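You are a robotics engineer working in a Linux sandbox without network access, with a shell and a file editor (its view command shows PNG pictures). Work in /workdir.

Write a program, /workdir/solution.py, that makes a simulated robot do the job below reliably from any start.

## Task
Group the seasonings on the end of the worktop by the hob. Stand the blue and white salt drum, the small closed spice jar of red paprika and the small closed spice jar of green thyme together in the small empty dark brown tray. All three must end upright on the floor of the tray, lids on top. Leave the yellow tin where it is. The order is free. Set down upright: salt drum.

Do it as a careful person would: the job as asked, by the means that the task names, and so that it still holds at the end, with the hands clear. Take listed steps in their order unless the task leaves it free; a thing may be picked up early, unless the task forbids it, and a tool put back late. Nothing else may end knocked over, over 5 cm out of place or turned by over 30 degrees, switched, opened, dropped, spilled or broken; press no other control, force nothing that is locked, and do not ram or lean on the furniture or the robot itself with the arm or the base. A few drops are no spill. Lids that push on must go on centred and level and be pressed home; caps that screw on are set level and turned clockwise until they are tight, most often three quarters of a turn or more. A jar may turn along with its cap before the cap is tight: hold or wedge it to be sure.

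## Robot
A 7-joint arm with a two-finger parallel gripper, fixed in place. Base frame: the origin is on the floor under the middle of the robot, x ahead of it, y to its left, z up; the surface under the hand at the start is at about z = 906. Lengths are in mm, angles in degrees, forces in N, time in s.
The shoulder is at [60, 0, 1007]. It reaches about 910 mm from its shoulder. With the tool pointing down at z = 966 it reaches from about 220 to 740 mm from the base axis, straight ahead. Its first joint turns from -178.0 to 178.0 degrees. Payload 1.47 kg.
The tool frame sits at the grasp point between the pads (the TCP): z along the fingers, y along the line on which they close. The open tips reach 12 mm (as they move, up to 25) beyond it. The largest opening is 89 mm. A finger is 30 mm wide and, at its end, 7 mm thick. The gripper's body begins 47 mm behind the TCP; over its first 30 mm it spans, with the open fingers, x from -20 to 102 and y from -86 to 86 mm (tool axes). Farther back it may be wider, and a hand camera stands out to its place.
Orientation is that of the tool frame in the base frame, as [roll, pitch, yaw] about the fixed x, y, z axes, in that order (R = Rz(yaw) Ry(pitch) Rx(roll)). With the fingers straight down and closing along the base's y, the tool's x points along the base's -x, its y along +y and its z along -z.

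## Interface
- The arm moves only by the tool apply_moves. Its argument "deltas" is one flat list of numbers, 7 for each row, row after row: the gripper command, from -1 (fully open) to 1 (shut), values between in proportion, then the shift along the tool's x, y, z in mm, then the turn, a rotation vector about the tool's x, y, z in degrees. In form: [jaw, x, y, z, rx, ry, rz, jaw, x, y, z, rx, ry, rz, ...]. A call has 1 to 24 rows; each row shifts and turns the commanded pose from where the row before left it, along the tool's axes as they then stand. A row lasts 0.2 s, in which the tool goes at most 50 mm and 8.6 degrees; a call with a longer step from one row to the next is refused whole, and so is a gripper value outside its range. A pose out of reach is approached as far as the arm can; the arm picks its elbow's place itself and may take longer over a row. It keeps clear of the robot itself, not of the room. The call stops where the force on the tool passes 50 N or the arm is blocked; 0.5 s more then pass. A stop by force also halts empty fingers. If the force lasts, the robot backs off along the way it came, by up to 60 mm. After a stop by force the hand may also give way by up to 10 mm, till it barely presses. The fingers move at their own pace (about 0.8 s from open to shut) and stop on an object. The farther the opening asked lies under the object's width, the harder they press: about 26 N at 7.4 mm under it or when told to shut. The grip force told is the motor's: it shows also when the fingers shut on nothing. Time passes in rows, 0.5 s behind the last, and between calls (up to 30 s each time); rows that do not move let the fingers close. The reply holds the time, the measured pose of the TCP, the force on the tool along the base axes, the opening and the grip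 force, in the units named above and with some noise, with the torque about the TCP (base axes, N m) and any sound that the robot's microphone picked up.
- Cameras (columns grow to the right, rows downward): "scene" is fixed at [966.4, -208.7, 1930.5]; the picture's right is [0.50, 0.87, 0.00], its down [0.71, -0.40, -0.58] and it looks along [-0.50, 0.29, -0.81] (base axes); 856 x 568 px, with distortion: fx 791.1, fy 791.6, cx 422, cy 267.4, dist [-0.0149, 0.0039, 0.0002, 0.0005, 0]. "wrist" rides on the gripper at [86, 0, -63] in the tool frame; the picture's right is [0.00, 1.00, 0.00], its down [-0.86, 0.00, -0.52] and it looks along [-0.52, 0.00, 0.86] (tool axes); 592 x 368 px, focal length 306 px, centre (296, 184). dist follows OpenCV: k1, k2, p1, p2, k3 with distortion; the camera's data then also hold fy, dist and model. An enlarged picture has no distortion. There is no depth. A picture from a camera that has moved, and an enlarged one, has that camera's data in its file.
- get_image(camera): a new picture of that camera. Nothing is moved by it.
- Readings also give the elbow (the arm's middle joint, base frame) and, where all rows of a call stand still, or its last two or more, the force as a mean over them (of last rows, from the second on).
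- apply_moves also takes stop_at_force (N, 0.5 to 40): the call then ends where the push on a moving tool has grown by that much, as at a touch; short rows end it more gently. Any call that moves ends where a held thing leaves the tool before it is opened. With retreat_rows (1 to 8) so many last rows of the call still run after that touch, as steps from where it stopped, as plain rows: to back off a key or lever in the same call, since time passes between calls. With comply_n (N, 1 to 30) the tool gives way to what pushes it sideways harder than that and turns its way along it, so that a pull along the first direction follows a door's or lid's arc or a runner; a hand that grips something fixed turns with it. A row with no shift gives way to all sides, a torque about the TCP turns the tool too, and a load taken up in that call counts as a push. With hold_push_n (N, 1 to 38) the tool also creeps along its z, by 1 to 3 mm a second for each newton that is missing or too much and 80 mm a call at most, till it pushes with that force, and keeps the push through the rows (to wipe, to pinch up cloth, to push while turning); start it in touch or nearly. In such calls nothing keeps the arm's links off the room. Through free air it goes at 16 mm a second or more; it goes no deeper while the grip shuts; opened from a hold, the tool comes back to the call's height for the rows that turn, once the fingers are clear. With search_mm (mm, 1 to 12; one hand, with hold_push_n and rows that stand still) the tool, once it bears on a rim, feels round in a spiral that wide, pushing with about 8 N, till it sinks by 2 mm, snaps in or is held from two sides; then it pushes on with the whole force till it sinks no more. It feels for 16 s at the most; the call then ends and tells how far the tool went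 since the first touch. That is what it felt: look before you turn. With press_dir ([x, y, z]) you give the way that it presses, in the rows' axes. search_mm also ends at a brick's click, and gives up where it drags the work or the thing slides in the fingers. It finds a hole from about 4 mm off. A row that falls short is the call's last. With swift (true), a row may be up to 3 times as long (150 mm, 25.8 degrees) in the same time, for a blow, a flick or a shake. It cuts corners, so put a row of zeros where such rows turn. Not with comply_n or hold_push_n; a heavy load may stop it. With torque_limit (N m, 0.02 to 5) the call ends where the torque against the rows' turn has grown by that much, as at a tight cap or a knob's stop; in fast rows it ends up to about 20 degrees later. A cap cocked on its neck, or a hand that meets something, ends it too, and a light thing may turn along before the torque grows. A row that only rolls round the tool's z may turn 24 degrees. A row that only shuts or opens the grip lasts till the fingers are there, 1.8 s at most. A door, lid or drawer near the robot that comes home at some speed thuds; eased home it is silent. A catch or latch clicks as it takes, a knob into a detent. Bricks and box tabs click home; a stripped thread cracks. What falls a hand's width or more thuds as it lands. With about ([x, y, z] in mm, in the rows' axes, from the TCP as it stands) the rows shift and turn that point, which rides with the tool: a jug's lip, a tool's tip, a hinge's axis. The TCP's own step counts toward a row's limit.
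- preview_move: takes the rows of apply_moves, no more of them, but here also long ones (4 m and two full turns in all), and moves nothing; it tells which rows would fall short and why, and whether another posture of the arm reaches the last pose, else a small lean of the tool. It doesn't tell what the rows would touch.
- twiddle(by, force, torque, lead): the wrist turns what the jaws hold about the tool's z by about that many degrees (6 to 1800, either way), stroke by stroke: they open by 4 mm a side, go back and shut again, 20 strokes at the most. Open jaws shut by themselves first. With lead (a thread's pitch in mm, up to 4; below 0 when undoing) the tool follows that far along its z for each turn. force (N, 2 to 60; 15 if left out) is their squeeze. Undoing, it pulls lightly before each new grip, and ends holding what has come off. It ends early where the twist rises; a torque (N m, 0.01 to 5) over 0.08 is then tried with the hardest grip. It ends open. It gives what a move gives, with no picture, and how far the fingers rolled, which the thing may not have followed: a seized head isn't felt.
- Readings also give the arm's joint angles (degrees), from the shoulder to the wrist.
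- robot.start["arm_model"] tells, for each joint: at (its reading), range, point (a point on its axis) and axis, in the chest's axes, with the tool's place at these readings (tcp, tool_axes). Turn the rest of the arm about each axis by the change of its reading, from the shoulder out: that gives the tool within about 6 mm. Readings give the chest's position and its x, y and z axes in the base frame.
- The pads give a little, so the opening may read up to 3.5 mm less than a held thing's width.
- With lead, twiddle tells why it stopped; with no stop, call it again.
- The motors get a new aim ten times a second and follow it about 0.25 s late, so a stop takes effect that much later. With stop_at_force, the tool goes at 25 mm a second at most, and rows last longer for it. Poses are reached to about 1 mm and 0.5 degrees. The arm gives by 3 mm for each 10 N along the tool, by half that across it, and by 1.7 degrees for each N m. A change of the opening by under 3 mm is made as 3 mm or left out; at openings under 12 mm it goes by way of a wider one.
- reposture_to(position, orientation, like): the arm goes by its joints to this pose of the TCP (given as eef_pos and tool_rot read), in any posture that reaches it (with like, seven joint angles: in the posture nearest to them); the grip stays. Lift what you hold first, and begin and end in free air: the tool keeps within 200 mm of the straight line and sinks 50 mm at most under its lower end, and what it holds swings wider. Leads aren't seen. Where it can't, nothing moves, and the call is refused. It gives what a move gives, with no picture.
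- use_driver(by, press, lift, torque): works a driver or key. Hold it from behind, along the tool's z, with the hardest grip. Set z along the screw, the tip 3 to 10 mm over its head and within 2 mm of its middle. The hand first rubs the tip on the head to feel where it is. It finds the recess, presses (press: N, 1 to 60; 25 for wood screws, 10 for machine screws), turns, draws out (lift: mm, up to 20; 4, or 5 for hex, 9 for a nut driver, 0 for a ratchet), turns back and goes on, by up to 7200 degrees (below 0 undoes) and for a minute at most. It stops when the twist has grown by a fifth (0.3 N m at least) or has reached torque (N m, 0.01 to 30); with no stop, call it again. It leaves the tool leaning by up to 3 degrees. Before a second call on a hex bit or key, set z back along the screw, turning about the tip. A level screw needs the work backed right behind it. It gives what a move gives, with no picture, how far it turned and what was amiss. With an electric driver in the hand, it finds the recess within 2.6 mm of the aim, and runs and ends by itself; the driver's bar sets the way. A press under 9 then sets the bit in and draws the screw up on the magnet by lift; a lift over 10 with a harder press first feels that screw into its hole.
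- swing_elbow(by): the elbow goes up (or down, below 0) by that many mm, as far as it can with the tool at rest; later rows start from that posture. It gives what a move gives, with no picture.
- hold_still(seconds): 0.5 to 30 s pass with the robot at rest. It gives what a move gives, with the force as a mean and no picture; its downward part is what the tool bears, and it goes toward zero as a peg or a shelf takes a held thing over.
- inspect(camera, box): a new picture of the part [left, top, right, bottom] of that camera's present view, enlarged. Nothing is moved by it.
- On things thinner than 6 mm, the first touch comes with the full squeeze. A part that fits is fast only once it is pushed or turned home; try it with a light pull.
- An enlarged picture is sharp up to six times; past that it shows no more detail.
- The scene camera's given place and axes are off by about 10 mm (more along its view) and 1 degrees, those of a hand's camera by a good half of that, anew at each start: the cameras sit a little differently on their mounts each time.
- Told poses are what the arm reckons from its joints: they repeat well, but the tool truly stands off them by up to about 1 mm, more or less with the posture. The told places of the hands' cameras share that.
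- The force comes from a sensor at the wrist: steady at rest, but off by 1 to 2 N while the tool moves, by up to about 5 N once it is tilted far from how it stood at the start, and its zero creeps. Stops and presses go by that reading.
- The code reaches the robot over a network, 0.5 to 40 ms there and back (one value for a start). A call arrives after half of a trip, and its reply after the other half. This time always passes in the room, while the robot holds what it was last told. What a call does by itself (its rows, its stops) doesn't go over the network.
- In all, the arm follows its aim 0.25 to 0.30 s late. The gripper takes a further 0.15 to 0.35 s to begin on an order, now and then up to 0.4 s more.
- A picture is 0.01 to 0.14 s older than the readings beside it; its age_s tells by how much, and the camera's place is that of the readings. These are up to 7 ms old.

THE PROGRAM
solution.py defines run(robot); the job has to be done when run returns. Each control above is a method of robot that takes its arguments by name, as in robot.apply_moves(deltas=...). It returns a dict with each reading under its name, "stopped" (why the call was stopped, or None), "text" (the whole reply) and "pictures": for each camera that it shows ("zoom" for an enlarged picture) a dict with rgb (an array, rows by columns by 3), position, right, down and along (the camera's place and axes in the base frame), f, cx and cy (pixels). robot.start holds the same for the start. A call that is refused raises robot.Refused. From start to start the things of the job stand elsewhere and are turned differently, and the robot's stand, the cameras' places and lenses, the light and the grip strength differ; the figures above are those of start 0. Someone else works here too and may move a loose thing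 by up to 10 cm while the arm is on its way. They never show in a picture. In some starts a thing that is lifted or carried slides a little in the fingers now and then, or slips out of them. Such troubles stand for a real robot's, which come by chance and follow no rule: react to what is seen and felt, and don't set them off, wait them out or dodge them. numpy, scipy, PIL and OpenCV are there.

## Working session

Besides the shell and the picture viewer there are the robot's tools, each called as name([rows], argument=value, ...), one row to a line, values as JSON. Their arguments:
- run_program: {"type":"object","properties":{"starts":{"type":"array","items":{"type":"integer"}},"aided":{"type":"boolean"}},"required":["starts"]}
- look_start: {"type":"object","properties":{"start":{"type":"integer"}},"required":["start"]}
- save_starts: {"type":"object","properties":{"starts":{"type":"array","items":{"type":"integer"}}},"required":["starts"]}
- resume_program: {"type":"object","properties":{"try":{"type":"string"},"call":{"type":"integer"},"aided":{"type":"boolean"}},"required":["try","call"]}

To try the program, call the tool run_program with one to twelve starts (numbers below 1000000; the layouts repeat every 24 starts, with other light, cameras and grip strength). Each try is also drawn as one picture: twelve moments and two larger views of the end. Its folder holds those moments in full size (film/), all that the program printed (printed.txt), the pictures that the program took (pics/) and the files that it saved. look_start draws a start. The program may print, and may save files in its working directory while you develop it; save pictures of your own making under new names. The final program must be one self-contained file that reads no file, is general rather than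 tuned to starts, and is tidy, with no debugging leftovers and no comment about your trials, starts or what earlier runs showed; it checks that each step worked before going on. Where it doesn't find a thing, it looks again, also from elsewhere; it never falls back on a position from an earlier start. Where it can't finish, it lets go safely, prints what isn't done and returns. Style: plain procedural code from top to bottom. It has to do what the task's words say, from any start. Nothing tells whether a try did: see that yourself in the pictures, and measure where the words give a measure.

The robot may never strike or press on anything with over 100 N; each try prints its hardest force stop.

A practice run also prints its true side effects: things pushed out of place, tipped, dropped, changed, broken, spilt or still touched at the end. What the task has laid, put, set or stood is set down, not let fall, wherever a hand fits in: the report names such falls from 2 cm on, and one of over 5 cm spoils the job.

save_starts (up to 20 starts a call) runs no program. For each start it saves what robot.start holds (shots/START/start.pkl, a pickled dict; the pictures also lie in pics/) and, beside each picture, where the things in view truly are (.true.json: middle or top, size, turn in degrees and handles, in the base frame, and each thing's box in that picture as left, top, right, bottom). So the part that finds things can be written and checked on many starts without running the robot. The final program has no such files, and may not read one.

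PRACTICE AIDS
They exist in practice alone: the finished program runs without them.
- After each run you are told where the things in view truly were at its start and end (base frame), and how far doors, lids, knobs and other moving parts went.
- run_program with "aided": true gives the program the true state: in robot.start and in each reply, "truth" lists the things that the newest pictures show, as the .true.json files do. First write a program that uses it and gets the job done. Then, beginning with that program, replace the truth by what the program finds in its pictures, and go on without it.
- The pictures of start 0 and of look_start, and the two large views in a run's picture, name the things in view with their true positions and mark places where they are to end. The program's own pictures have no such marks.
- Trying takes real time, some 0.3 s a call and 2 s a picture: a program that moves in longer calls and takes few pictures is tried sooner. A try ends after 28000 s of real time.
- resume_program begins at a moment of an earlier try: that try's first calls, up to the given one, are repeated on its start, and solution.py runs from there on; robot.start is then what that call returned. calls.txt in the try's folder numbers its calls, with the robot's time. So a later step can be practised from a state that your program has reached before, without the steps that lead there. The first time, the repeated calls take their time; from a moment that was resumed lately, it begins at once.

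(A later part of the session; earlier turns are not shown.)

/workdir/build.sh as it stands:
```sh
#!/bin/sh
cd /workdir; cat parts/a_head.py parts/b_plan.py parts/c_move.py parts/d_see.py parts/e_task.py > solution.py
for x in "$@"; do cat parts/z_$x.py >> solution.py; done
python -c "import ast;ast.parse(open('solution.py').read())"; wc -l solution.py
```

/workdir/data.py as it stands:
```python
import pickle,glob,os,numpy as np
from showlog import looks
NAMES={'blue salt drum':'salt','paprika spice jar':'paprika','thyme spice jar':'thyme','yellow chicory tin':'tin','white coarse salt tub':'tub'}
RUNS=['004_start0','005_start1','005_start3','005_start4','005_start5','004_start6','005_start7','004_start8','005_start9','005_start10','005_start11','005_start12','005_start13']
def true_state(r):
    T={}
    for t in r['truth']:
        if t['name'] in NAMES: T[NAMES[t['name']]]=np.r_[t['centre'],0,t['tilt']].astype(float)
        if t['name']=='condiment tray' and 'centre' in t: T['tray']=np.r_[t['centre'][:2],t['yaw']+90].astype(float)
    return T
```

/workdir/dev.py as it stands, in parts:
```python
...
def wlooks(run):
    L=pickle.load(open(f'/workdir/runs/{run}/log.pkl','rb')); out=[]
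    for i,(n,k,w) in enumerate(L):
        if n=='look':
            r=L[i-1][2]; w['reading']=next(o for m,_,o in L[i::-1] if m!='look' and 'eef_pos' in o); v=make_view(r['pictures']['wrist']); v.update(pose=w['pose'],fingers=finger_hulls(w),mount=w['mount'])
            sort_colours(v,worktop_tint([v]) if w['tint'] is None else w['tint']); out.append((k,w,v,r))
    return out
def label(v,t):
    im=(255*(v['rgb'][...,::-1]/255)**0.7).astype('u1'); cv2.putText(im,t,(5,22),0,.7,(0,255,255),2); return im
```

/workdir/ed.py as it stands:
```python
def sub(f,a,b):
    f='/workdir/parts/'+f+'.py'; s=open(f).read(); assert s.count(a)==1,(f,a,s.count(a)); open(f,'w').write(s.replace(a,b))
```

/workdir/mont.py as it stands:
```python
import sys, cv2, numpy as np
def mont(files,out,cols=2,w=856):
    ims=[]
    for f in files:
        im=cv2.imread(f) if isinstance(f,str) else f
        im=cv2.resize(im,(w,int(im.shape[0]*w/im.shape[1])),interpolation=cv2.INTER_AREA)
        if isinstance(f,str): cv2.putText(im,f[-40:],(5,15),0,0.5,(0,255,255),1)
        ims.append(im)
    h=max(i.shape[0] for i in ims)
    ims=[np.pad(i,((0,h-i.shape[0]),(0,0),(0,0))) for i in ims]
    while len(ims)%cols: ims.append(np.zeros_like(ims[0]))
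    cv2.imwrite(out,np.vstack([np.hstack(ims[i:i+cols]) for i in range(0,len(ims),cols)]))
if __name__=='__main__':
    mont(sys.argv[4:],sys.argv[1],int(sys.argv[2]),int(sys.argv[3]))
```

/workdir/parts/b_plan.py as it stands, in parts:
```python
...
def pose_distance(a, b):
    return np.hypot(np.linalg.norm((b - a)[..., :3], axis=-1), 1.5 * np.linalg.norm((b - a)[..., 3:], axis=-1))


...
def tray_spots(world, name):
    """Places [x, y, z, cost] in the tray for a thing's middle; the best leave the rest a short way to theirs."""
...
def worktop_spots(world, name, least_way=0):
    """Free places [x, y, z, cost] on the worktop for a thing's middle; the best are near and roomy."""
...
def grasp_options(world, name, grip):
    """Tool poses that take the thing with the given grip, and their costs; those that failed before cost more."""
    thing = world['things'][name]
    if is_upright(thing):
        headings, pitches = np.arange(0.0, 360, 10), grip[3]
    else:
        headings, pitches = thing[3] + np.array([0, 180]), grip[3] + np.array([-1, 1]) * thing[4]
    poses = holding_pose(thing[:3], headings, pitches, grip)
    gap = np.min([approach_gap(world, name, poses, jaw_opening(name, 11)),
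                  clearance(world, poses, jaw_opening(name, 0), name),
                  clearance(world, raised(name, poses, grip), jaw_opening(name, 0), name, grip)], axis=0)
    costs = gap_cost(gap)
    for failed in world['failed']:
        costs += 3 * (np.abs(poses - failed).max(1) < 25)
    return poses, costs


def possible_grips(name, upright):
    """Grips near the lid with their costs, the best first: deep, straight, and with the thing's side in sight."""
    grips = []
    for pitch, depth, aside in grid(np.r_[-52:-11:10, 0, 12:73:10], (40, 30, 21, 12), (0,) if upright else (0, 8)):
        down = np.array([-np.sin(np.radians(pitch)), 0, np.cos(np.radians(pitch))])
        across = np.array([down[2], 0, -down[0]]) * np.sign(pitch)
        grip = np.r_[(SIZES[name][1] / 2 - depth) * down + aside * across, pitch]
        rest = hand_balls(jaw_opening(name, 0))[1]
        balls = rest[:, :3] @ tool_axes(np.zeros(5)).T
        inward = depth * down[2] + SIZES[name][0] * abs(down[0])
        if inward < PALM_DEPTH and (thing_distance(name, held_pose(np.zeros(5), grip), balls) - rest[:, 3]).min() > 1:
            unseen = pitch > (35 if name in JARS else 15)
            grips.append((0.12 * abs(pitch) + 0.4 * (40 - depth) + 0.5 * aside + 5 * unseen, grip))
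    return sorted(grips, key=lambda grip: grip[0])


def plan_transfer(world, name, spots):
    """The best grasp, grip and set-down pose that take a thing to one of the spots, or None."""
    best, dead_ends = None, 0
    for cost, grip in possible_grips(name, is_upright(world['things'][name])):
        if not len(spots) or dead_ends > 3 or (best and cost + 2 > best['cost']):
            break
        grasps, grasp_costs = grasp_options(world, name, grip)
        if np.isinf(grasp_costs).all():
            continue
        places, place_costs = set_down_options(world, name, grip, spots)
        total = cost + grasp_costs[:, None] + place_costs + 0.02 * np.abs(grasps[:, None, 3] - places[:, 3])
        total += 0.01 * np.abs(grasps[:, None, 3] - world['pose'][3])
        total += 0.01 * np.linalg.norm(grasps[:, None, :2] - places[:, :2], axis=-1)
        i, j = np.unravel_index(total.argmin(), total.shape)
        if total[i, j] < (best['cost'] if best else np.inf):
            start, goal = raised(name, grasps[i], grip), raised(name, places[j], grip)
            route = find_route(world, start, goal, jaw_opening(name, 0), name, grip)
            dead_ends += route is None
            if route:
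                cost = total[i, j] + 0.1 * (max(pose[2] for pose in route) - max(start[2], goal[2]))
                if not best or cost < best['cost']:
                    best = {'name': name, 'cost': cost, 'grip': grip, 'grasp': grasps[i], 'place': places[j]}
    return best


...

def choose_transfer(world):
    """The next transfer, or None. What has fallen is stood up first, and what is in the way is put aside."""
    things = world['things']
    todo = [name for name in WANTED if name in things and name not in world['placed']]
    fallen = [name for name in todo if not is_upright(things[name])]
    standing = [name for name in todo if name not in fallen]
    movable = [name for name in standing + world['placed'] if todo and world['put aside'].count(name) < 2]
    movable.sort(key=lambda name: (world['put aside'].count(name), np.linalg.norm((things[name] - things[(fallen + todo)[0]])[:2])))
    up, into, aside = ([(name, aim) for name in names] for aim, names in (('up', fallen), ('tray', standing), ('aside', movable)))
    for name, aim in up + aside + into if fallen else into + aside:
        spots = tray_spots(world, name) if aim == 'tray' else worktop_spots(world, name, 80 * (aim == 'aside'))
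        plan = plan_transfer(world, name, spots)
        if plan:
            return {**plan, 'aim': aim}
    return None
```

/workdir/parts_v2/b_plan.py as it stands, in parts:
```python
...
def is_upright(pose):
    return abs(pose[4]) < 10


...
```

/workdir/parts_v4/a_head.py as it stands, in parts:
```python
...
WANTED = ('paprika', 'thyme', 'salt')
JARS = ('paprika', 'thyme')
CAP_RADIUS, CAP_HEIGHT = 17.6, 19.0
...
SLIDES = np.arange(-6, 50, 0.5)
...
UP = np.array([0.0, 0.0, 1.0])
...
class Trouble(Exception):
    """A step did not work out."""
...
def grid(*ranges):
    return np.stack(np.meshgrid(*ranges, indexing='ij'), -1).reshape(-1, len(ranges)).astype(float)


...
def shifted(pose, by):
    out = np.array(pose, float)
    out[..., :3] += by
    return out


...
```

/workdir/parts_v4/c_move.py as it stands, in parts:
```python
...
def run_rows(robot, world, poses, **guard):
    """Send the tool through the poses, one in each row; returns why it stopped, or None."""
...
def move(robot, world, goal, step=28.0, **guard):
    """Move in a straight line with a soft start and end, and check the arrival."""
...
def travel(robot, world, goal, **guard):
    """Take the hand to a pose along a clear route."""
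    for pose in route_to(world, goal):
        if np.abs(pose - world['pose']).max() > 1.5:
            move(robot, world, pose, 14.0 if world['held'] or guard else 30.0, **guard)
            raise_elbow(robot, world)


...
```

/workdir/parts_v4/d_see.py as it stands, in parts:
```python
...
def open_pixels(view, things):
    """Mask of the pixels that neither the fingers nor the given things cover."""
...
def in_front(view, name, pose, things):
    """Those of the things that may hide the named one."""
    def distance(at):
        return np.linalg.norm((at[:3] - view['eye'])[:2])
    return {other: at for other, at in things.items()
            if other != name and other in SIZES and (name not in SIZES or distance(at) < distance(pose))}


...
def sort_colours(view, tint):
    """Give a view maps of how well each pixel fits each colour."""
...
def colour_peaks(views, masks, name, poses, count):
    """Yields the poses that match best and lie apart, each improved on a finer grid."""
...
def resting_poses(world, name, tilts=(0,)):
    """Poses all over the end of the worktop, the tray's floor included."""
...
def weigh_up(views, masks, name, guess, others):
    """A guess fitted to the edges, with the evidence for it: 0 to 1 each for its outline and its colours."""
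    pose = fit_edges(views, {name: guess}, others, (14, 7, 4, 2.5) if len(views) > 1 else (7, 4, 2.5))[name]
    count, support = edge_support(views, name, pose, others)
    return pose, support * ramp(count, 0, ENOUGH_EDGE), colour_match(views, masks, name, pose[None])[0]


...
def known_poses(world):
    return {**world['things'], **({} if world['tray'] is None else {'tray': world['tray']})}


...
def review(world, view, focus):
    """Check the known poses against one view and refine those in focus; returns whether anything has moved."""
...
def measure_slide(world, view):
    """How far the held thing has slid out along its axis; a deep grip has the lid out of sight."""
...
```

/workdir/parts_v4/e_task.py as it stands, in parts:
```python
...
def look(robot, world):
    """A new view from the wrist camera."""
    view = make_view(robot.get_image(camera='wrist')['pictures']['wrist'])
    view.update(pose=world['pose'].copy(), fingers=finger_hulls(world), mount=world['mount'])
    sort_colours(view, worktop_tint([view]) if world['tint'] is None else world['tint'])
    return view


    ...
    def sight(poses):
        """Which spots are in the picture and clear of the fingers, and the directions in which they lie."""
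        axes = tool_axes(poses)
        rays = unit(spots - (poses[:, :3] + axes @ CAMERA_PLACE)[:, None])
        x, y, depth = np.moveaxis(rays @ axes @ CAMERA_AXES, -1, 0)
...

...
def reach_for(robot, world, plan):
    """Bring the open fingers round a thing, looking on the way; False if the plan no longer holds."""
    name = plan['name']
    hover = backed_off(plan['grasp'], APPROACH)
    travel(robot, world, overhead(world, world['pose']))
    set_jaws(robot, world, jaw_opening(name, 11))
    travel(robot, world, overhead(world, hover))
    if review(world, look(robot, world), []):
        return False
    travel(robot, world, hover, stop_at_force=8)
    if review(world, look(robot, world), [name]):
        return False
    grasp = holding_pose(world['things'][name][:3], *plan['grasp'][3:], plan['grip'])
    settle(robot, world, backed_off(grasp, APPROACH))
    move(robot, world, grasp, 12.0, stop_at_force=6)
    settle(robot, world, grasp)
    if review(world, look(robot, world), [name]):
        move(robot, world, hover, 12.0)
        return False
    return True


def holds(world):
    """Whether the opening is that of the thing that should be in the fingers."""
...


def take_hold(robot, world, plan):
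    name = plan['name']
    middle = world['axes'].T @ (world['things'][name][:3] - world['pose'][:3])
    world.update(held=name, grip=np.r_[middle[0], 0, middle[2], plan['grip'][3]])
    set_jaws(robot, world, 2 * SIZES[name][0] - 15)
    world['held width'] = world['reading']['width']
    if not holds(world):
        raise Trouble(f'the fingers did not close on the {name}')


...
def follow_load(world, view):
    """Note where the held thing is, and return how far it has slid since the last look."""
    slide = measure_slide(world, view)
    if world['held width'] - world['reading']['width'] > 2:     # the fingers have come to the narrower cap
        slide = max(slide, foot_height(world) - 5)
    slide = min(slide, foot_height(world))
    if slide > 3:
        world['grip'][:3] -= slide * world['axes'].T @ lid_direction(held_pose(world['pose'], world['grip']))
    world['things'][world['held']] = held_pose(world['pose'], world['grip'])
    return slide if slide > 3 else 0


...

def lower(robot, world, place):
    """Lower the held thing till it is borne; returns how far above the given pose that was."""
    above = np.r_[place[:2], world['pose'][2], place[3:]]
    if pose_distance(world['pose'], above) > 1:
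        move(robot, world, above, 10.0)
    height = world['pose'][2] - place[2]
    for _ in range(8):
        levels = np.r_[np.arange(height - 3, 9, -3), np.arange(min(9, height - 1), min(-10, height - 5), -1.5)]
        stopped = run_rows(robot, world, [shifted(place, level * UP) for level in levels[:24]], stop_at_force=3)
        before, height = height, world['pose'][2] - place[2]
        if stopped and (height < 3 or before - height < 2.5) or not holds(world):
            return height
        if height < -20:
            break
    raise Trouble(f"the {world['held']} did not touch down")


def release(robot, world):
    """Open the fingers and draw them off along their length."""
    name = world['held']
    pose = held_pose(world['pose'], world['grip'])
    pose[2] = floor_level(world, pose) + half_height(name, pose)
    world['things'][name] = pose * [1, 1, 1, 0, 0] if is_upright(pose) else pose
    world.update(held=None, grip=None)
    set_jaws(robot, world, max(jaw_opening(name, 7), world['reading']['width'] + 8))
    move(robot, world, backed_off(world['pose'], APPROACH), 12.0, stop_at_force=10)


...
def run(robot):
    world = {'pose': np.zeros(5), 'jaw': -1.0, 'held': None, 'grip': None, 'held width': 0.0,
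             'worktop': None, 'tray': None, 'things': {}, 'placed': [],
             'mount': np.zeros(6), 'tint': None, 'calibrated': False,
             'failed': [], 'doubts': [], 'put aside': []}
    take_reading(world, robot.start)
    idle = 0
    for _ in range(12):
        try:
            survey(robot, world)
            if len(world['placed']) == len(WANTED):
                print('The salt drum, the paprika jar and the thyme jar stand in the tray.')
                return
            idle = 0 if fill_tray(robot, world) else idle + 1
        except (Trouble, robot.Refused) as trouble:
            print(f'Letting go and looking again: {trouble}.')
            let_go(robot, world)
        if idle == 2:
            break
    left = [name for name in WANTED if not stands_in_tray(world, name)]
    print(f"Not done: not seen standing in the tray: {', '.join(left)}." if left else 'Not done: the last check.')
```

View /workdir/tmp/a.png

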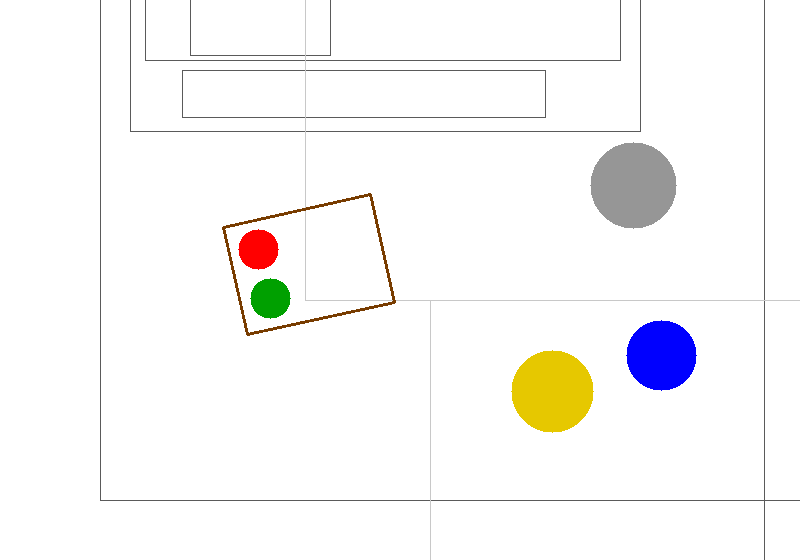

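```bash
cd /workdir && cat > ed2.py <<'E'
from ed import sub
sub('b_plan','''grid(np.r_[-52:-11:10, 0, 12:73:10], (40, 30, 21, 12), (0,) if upright else (0, 8)):''','''grid(np.r_[-52:-11:10, 0, 12:73:5], (40, 30, 25, 20, 16, 12), (0,) if upright else (0, 8)):''')
sub('b_plan','''np.arange(0.0, 360, 10), grip[3]''','''np.arange(0.0, 360, 5), grip[3]''')
sub('b_plan','''        if np.isinf(grasp_costs).all():
            continue
''','''        if cost + grasp_costs.min() + 1 >= (best['cost'] if best else np.inf):
            continue
''')
s=open('parts/b_plan.py').read()
i=s.index('def choose_transfer')
s=s[:i]+'''def plan_progress(world, name):
    """A transfer that brings a thing on: into the tray, or onto its foot if it has fallen. None if there is none."""
    aim = 'tray' if is_upright(world['things'][name]) else 'foot'
    plan = plan_transfer(world, name, tray_spots(world, name) if aim == 'tray' else worktop_spots(world, name))
    return plan and {**plan, 'aim': aim}


def choose_transfer(world):
    """The next transfer, or None. What has fallen is stood up first, and what is in the way is put aside."""
    things = world['things']
    todo = [name for name in WANTED if name in things and name not in world['placed']]
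    todo.sort(key=lambda name: (is_upright(things[name]), name in world['put aside']))
    for name in todo:
        plan = plan_progress(world, name)
        if plan:
            return plan
    for name, other in itertools.product(todo, WANTED):
        if other != name and other in things and world['put aside'].count(other) < 2:
            without = {**world, 'things': {key: pose for key, pose in things.items() if key != other},
                       'placed': [key for key in world['placed'] if key != other]}
            plan = plan_progress(without, name) and plan_transfer(world, other, worktop_spots(world, other, 80))
            if plan:
                return {**plan, 'aim': 'aside'}
    return None


'''
open('parts/b_plan.py','w').write(s)

sub('e_task','''    world['held width'] = world['reading']['width']
''','')
sub('e_task',''', 'held width': 0.0,''',''',''')
sub('e_task','''    if world['held width'] - world['reading']['width'] > 2:     # the fingers have come to the narrower cap
''','''    if world['reading']['width'] < 2 * CAP_RADIUS + 3.5:      # the fingers have come to a jar's narrower cap
''')
s=open('parts/e_task.py').read()
i=s.index('def lower'); j=s.index('def release')
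s=s[:i]+'''def lower(robot, world, place):
    """Lower the held thing till two touches in a row agree; returns how far above the given pose that was."""
    above = np.r_[place[:2], world['pose'][2], place[3:]]
    if pose_distance(world['pose'], above) > 1:
        move(robot, world, above, 10.0)
    height, touch = world['pose'][2] - place[2], np.inf
    for _ in range(12):
        levels = np.r_[np.arange(height - 3, 9, -3), min(9, height - 1) - np.arange(0, 20, 1.5)]
        stopped = run_rows(robot, world, [shifted(place, level * UP) for level in levels[:24]], stop_at_force=3)
        height = world['pose'][2] - place[2]
        if stopped and abs(touch - height) < 2.5 or not holds(world):
            return height
        touch = height if stopped else np.inf
        if height < -SLIDES[-1]:
            break
    raise Trouble(f"the {world['held']} did not touch down")


'''+s[j:]
open('parts/e_task.py','w').write(s)
sub('e_task','''    if review(world, look(robot, world), []):
        return False
    travel(robot, world, hover''','''    if review(world, look(robot, world), [name]):
        return False
    travel(robot, world, hover''')
sub('e_task','''    if review(world, look(robot, world), [name]):
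        move(robot, world, hover, 12.0)''','''    if review(world, look(robot, world), []):
        move(robot, world, hover, 12.0)''')
E
python ed2.py; cat t2.py | head -40
```

```text
from dev import *
def world_of(s):
    T=kit.truth(s); W=shot_worktop(s)
    w={'worktop':W,'things':{},'placed':[],'failed':[],'pose':np.array([400,0,1200,0,0.])}
    for n,k in NAMES.items():
        if n in T: w['things'][k]=np.r_[T[n]['centre'],0,0]
    w['things'].setdefault('tub',np.r_[from_frame(W,np.array([530,315.])),931,0,0]); w['things'].setdefault('tin',np.r_[from_frame(W,np.array([440,110.])),975,0,0])
    w['tray']=np.r_[T['condiment tray']['centre'][:2],TOP,T['condiment tray']['yaw']+90,0]
    return w
if __name__=='__main__':
  order=sys.argv[1].split(','); ims=[]
  for s in map(int,sys.argv[2:]):
    if s==14: continue
    w=world_of(s); d=kit.start(s); print(s,end=' ')
    RR=[]
    for n in order:
        if n not in w['things']: print('  no',n); continue
        t0=time.time(); p=plan_transfer(w,n,tray_spots(w,n))
        if p is None: print('  ',n,'NONE',to_frame(w['worktop'],w['things'][n]).round(),round(time.time()-t0,1)); continue
        r=find_route(w,raised(n,p['grasp'],p['grip']),raised(n,p['place'],p['grip']),jaw_opening(n,0),n,p['grip'])
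        RR.append((n,[p['grasp']]+r)); w['things'][n]=held_pose(p['place'],p['grip']); w['placed'].append(n); w['pose']=p['place']
        print(' |',n[:3],round(p['cost']),'d',round(SIZES[n][1]/2-np.linalg.norm(p['grip'][:3])),'p',int(p['grip'][3]),'legs',len(r),'up',round(max(x[2] for x in r)-p['grasp'][2]),'t',round(time.time()-t0,1),end='')
    print(); ims.append(plan_map(w,RR,str(s)))
  mont(ims,'tmp/a.png',4,480)
```

```bash
cd /workdir && cat > t34.py <<'E'
from dev import *
H=pickle.load(open('tmp/held3.pkl','rb'))
ims=[]
for run,i,n,w,v,e,T in H:
    v['rgb']=v['rgb'].astype('f4')
    sort_colours(v,w['tint']); m=measure_slide(w,v)
    if abs(m-e[2])>5 and -8<e[2]:
        print(run[4:],f'{i:2d}',n[:4],w['grip'].round(),f'{e[2]:3.0f} :{m:3.0f}')
        if n!='salt' and len(ims)<6: ims.append(np.vstack([label(v,f'{run} {i}')[200:,150:450]]+[cv2.cvtColor((v['colours'][c][200:,150:450]*255).astype('u1'),cv2.COLOR_GRAY2BGR) for c in ('dark','green','grey')]))
    del v['colours']
cv2.imwrite('tmp/a.png',np.hstack(ims))
E
python t34.py
```

```text
start104 21 thym [-1.  0.  7. 12.]  -1 : 10
start106 21 thym [-2.  0.  8. 12.]  41 :  0
start106 22 thym [-10.   0.  44.  12.]   4 : 22
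start113 30 thym [  1.   0.   7. -12.]   0 : 15
start113 86 salt [-0.  0. 22.  0.]   7 :  0
start113 95 thym [  2.   0.   8. -12.]   1 : 14
```

View /workdir/tmp/a.png

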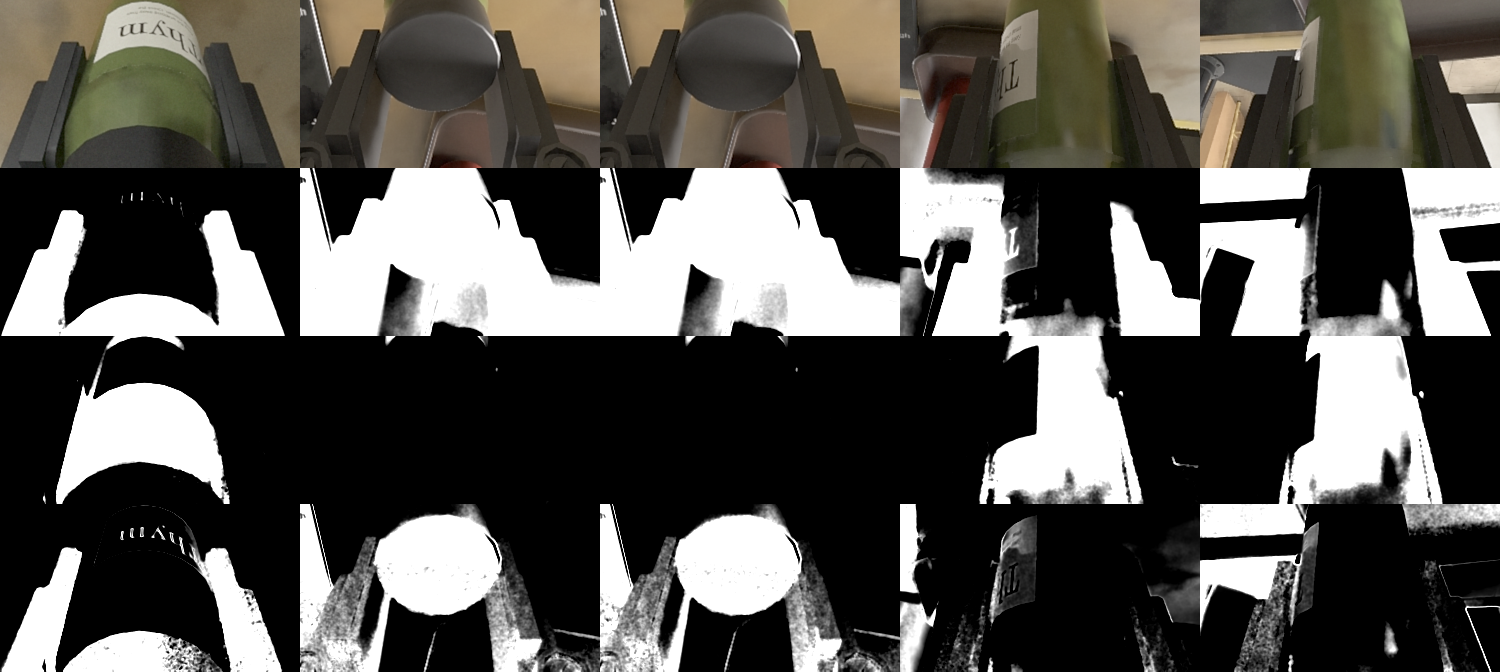

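```bash
cd /workdir && cat > ed3.py <<'E'
from ed import sub
sub('b_plan','''            unseen = pitch > (35 if name in JARS else 15)
''','''            unseen = not 0 <= pitch <= (35 if name in JARS else 15)
''')
sub('b_plan','''deep, straight, and with the thing's side in sight."""''','''deep, straight, and with the lid's mark in sight."""''')
E
python ed3.py; cat > t35.py <<'E'
from dev import *
import glob,copy
for run in sorted(os.path.basename(p) for p in glob.glob('runs/'+sys.argv[1])):
    L=wlooks(run); T={}; n_reach=0; prev=None
    for i,(k,w,v,r) in enumerate(L):
        if r.get('truth'):
            t=true_state(r); T.update(t)
        if k not in('reach_for','transfer') or w['tray'] is None: continue
        # target: wanted thing closest to the tool's axis
        name=min((n for n in WANTED if n in w['things']),key=lambda n:np.linalg.norm((w['things'][n]-w['pose'])[:2]))
        if w['pose'][2]<w['things'][name][2]+62: continue
        w=copy.deepcopy(w); before={n:np.linalg.norm(p[:2]-T[n][:2]) for n,p in known_poses(w).items() if n in T}
        try: m=review(w,v,[name])
        except Trouble as e: m=str(e)
        after={n:np.linalg.norm(p[:2]-T[n][:2]) for n,p in known_poses(w).items() if n in T}
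        bad={n:(round(before[n],1),round(after[n],1)) for n in after if after[n]>(3.2 if n==name else 8) or abs(after[n]-before[n])>4}
        if m or bad: print(run,i,k,name,m,bad)
E
python t35.py '010*' 2>&1 | sed 's/np.float64//g'
```

```text
010_start102 36 reach_for salt False {'salt': ((5.0), (3.5))}
010_start102 37 reach_for salt False {'salt': ((5.0), (3.5))}
010_start104 18 reach_for thyme True {'thyme': ((6.3), (1.3))}
010_start104 19 reach_for thyme False {'thyme': ((6.3), (6.3))}
010_start104 32 transfer thyme False {'thyme': ((7.0), (7.0))}
010_start104 44 reach_for salt True {'salt': ((74.3), (1.3))}
010_start110 27 transfer paprika False {'tin': ((10.0), (10.0))}
010_start110 28 reach_for salt True {'tin': ((10.0), (0.3))}
010_start113 36 reach_for salt True {'salt': ((96.7), (1.9))}
```

```bash
cd /workdir && cat > t36.py <<'E'
from dev import *
import glob,copy
for run,i,name in (('010_start104',19,'thyme'),('010_start104',32,'thyme'),('010_start102',36,'salt'),('010_start102',37,'salt'),('010_start102',84,'thyme')):
    L=wlooks(run); T={}
    for k,w,v,r in L[:i+1]:
        if r.get('truth'): T.update(true_state(r))
    known=w['things'][name]; others={o:p for o,p in w['things'].items() if o!=name}
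    masks=[open_pixels(v,in_front(v,name,known,others))]
    a=weigh_up([v],masks,name,known,others)
    poses = resting_poses(w, name); poses = poses[(np.linalg.norm((poses - known)[:, :2], axis=1) < 115)]
    b=weigh_up([v],masks,name,next(colour_peaks([v],masks,name,poses,1)),others)
    print(run,i,(known-np.r_[T[name][:3],0,0])[:2].round(1),[((x[0][:2]-T[name][:2]).round(1),round(x[1],2),round(x[2],2)) for x in (a,b)])
E
python t36.py 2>&1 | sed 's/np.float..//g'
```

```text
010_start104 19 [ 5.7 -2.7] [(array([ 3. , -0.1]), (0.49), (0.56)), (array([-1.2,  1. ]), (0.9), (0.55))]
010_start104 32 [ 6.4 -3. ] [(array([ 1.9, -3.7]), (0.5), (0.57)), (array([-0.9,  0.3]), (0.87), (0.57))]
010_start102 36 [-2.  -4.6] [(array([-1.2, -1.6]), (1.0), (0.54)), (array([-1.2, -1.6]), (1.0), (0.54))]
010_start102 37 [-2.  -4.6] [(array([-1.2, -1.6]), (1.0), (0.53)), (array([-1.2, -1.6]), (1.0), (0.53))]
010_start102 84 [-1.7 -2.2] [(array([6.5, 0.4]), (0.62), (0.51)), (array([34.4,  3.7]), (0.09), (0.53))]
```

```bash
cd /workdir && cat > ed4.py <<'E'
from ed import sub
sub('d_see','''            if rival[1] > max(edges + 0.05, 0.62) and rival[2] > max(colours + 0.05, 0.45):''','''            if rival[1] > max(edges + 0.05, 0.62) and rival[2] > 0.45 and sum(rival[1:]) > edges + colours + 0.12:''')
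sub('d_see','''        if edges < (0.87 if name == 'tray' else 0.62):''','''        if edges < (0.87 if name == 'tray' else 0.7):''')
E
python ed4.py; python t35.py '010*' 2>&1 | sed 's/np.float64//g'; python t2.py paprika,thyme,salt 0 1 2 3 4 5 6 7 8 9 10 11 12 13 15 16 17
```

```text
010_start102 36 reach_for salt False {'salt': ((5.0), (3.5))}
010_start102 37 reach_for salt False {'salt': ((5.0), (3.5))}
010_start104 18 reach_for thyme True {'thyme': ((6.3), (1.3))}
010_start104 19 reach_for thyme True {'thyme': ((6.3), (1.5))}
010_start104 32 transfer thyme True {'thyme': ((7.0), (1.0))}
010_start104 44 reach_for salt True {'salt': ((74.3), (1.3))}
010_start110 27 transfer paprika False {'tin': ((10.0), (10.0))}
010_start110 28 reach_for salt True {'tin': ((10.0), (0.3))}
010_start113 36 reach_for salt True {'salt': ((96.7), (1.9))}
0  | pap 9 d 30 p 0 legs 1 up 42 t 1.3 | thy 17 d 40 p 12 legs 1 up 42 t 2.8 | sal 5 d 40 p 0 legs 1 up 42 t 0.1
1  | pap 7 d 30 p 0 legs 1 up 42 t 0.5 | thy 18 d 40 p 12 legs 1 up 42 t 3.2 | sal 6 d 40 p 0 legs 1 up 42 t 0.1
2  | pap 10 d 30 p 12 legs 1 up 42 t 1.1 | thy 18 d 40 p 12 legs 2 up 42 t 4.0 | sal 13 d 30 p 12 legs 1 up 42 t 0.3
3  | pap 7 d 30 p 0 legs 1 up 42 t 0.6 | thy 19 d 40 p 17 legs 1 up 42 t 3.1 | sal 17 d 30 p 17 legs 1 up 42 t 0.8
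4  | pap 11 d 30 p 12 legs 2 up 42 t 2.4 | thy 18 d 40 p 12 legs 2 up 42 t 4.3 | sal 5 d 40 p 0 legs 1 up 42 t 0.1
5  | pap 8 d 30 p 0 legs 1 up 42 t 0.8 | thy 24 d 40 p 12 legs 1 up 42 t 3.7 | sal 5 d 40 p 0 legs 1 up 42 t 0.1
6  | pap 7 d 30 p 0 legs 1 up 42 t 0.6 | thy 18 d 40 p 12 legs 2 up 42 t 3.4 | sal 28 d 20 p 37 legs 2 up 42 t 5.0
7  | pap 9 d 30 p 0 legs 1 up 42 t 1.0 | thy 19 d 40 p 12 legs 1 up 42 t 3.3 | sal 12 d 30 p 12 legs 1 up 42 t 0.3
8  | pap 7 d 30 p 0 legs 2 up 42 t 0.9 | thy 19 d 40 p 12 legs 1 up 42 t 4.4 | sal 6 d 40 p 0 legs 1 up 42 t 0.1
9  | pap 7 d 30 p 0 legs 2 up 42 t 1.0 | thy 20 d 40 p 12 legs 1 up 42 t 3.6 | sal 12 d 30 p 12 legs 1 up 42 t 0.4
10  | pap 8 d 30 p 0 legs 1 up 42 t 0.7 | thy 18 d 40 p 12 legs 1 up 42 t 3.3 | sal 6 d 40 p 0 legs 1 up 42 t 0.1
11  | pap 8 d 30 p 0 legs 1 up 42 t 0.6 | thy 20 d 40 p 12 legs 1 up 42 t 3.7 | sal 6 d 40 p 0 legs 1 up 42 t 0.1
12  | pap 9 d 30 p 0 legs 1 up 42 t 1.0 | thy 27 d 30 p 12 legs 1 up 42 t 4.7 | sal 5 d 40 p 0 legs 1 up 42 t 0.1
13  | pap 9 d 30 p 0 legs 2 up 42 t 1.6 | thy 18 d 40 p 12 legs 2 up 42 t 3.0 | sal 5 d 40 p 0 legs 1 up 42 t 0.1
15  | pap 7 d 30 p 0 legs 1 up 42 t 0.5 | thy 18 d 40 p 12 legs 1 up 42 t 3.4 | sal 20 d 30 p -22 legs 1 up 42 t 1.6
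16  | pap 8 d 30 p 0 legs 1 up 42 t 0.6 | thy 24 d 40 p 12 legs 3 up 82 t 7.8 | sal 5 d 40 p 0 legs 1 up 42 t 0.1
17  | pap 8 d 30 p 0 legs 1 up 42 t 0.7 | thy 18 d 40 p 12 legs 1 up 42 t 3.8 | sal 7 d 40 p 0 legs 1 up 42 t 0.2
```

```bash
cd /workdir && python t2.py paprika,thyme,salt 16 12 5 15 && python t2.py thyme,paprika,salt 16 12 5 15 >/dev/null; python t2.py thyme,paprika,salt 16 12 5 15;  python t2.py paprika,thyme,salt 16 12 5 15 >/dev/null
```

```text
16  | pap 8 d 30 p 0 legs 1 up 42 t 0.7 | thy 24 d 40 p 12 legs 3 up 82 t 8.6 | sal 5 d 40 p 0 legs 1 up 42 t 0.1
12  | pap 9 d 30 p 0 legs 1 up 42 t 1.3 | thy 27 d 30 p 12 legs 1 up 42 t 5.7 | sal 5 d 40 p 0 legs 1 up 42 t 0.1
5  | pap 8 d 30 p 0 legs 1 up 42 t 0.7 | thy 24 d 40 p 12 legs 1 up 42 t 3.7 | sal 5 d 40 p 0 legs 1 up 42 t 0.1
15  | pap 7 d 30 p 0 legs 1 up 42 t 0.6 | thy 18 d 40 p 12 legs 1 up 42 t 4.0 | sal 20 d 30 p -22 legs 1 up 42 t 1.7
16  | thy 13 d 25 p 12 legs 2 up 42 t 7.0 | pap 18 d 40 p 12 legs 1 up 42 t 3.8 | sal 5 d 40 p 0 legs 1 up 42 t 0.2
12  | thy 15 d 30 p 12 legs 1 up 42 t 2.6 | pap 18 d 40 p 12 legs 1 up 42 t 4.7 | sal 5 d 40 p 0 legs 1 up 42 t 0.1
5  | thy 14 d 30 p 12 legs 1 up 42 t 2.2 | pap 17 d 40 p 12 legs 2 up 42 t 4.5 | sal 5 d 40 p 0 legs 1 up 42 t 0.1
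15  | thy 8 d 30 p 0 legs 1 up 42 t 0.9 | pap 16 d 40 p 12 legs 1 up 42 t 3.6 | sal 20 d 30 p -22 legs 1 up 42 t 1.9
```

View /workdir/tmp/a.png

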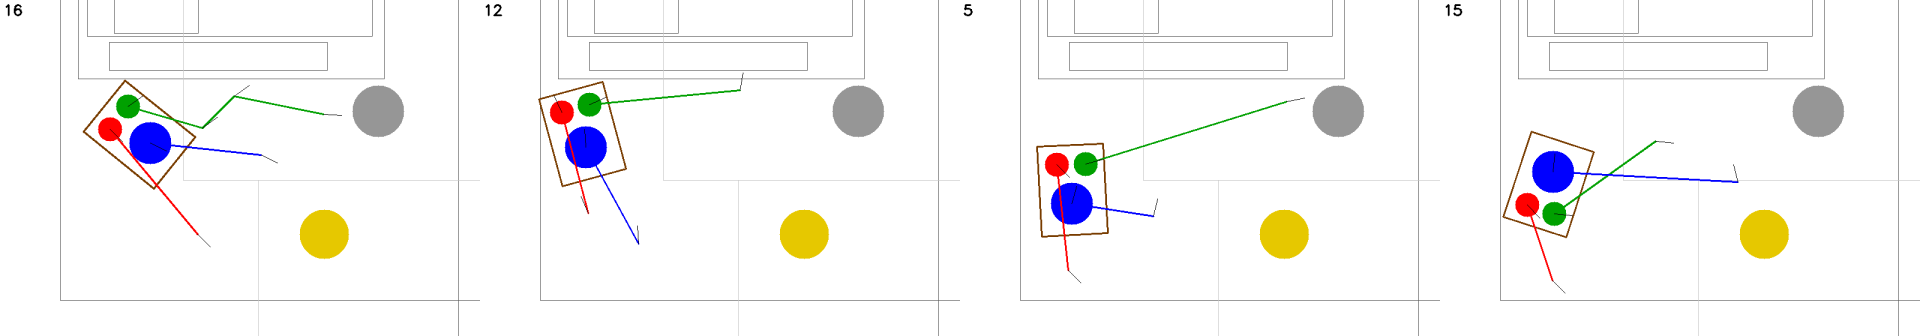

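```bash
cd /workdir && sed -i 's/cost = total\[i, j\] + 0.1 \* (max/cost = total[i, j] + 0.3 * (max/' parts/b_plan.py && python t2.py paprika,thyme,salt 16 && ./build.sh dev
```

```text
16  | pap 8 d 30 p 0 legs 1 up 42 t 0.7 | thy 25 d 30 p 17 legs 2 up 42 t 7.7 | sal 5 d 40 p 0 legs 1 up 42 t 0.1
1463 solution.py
```

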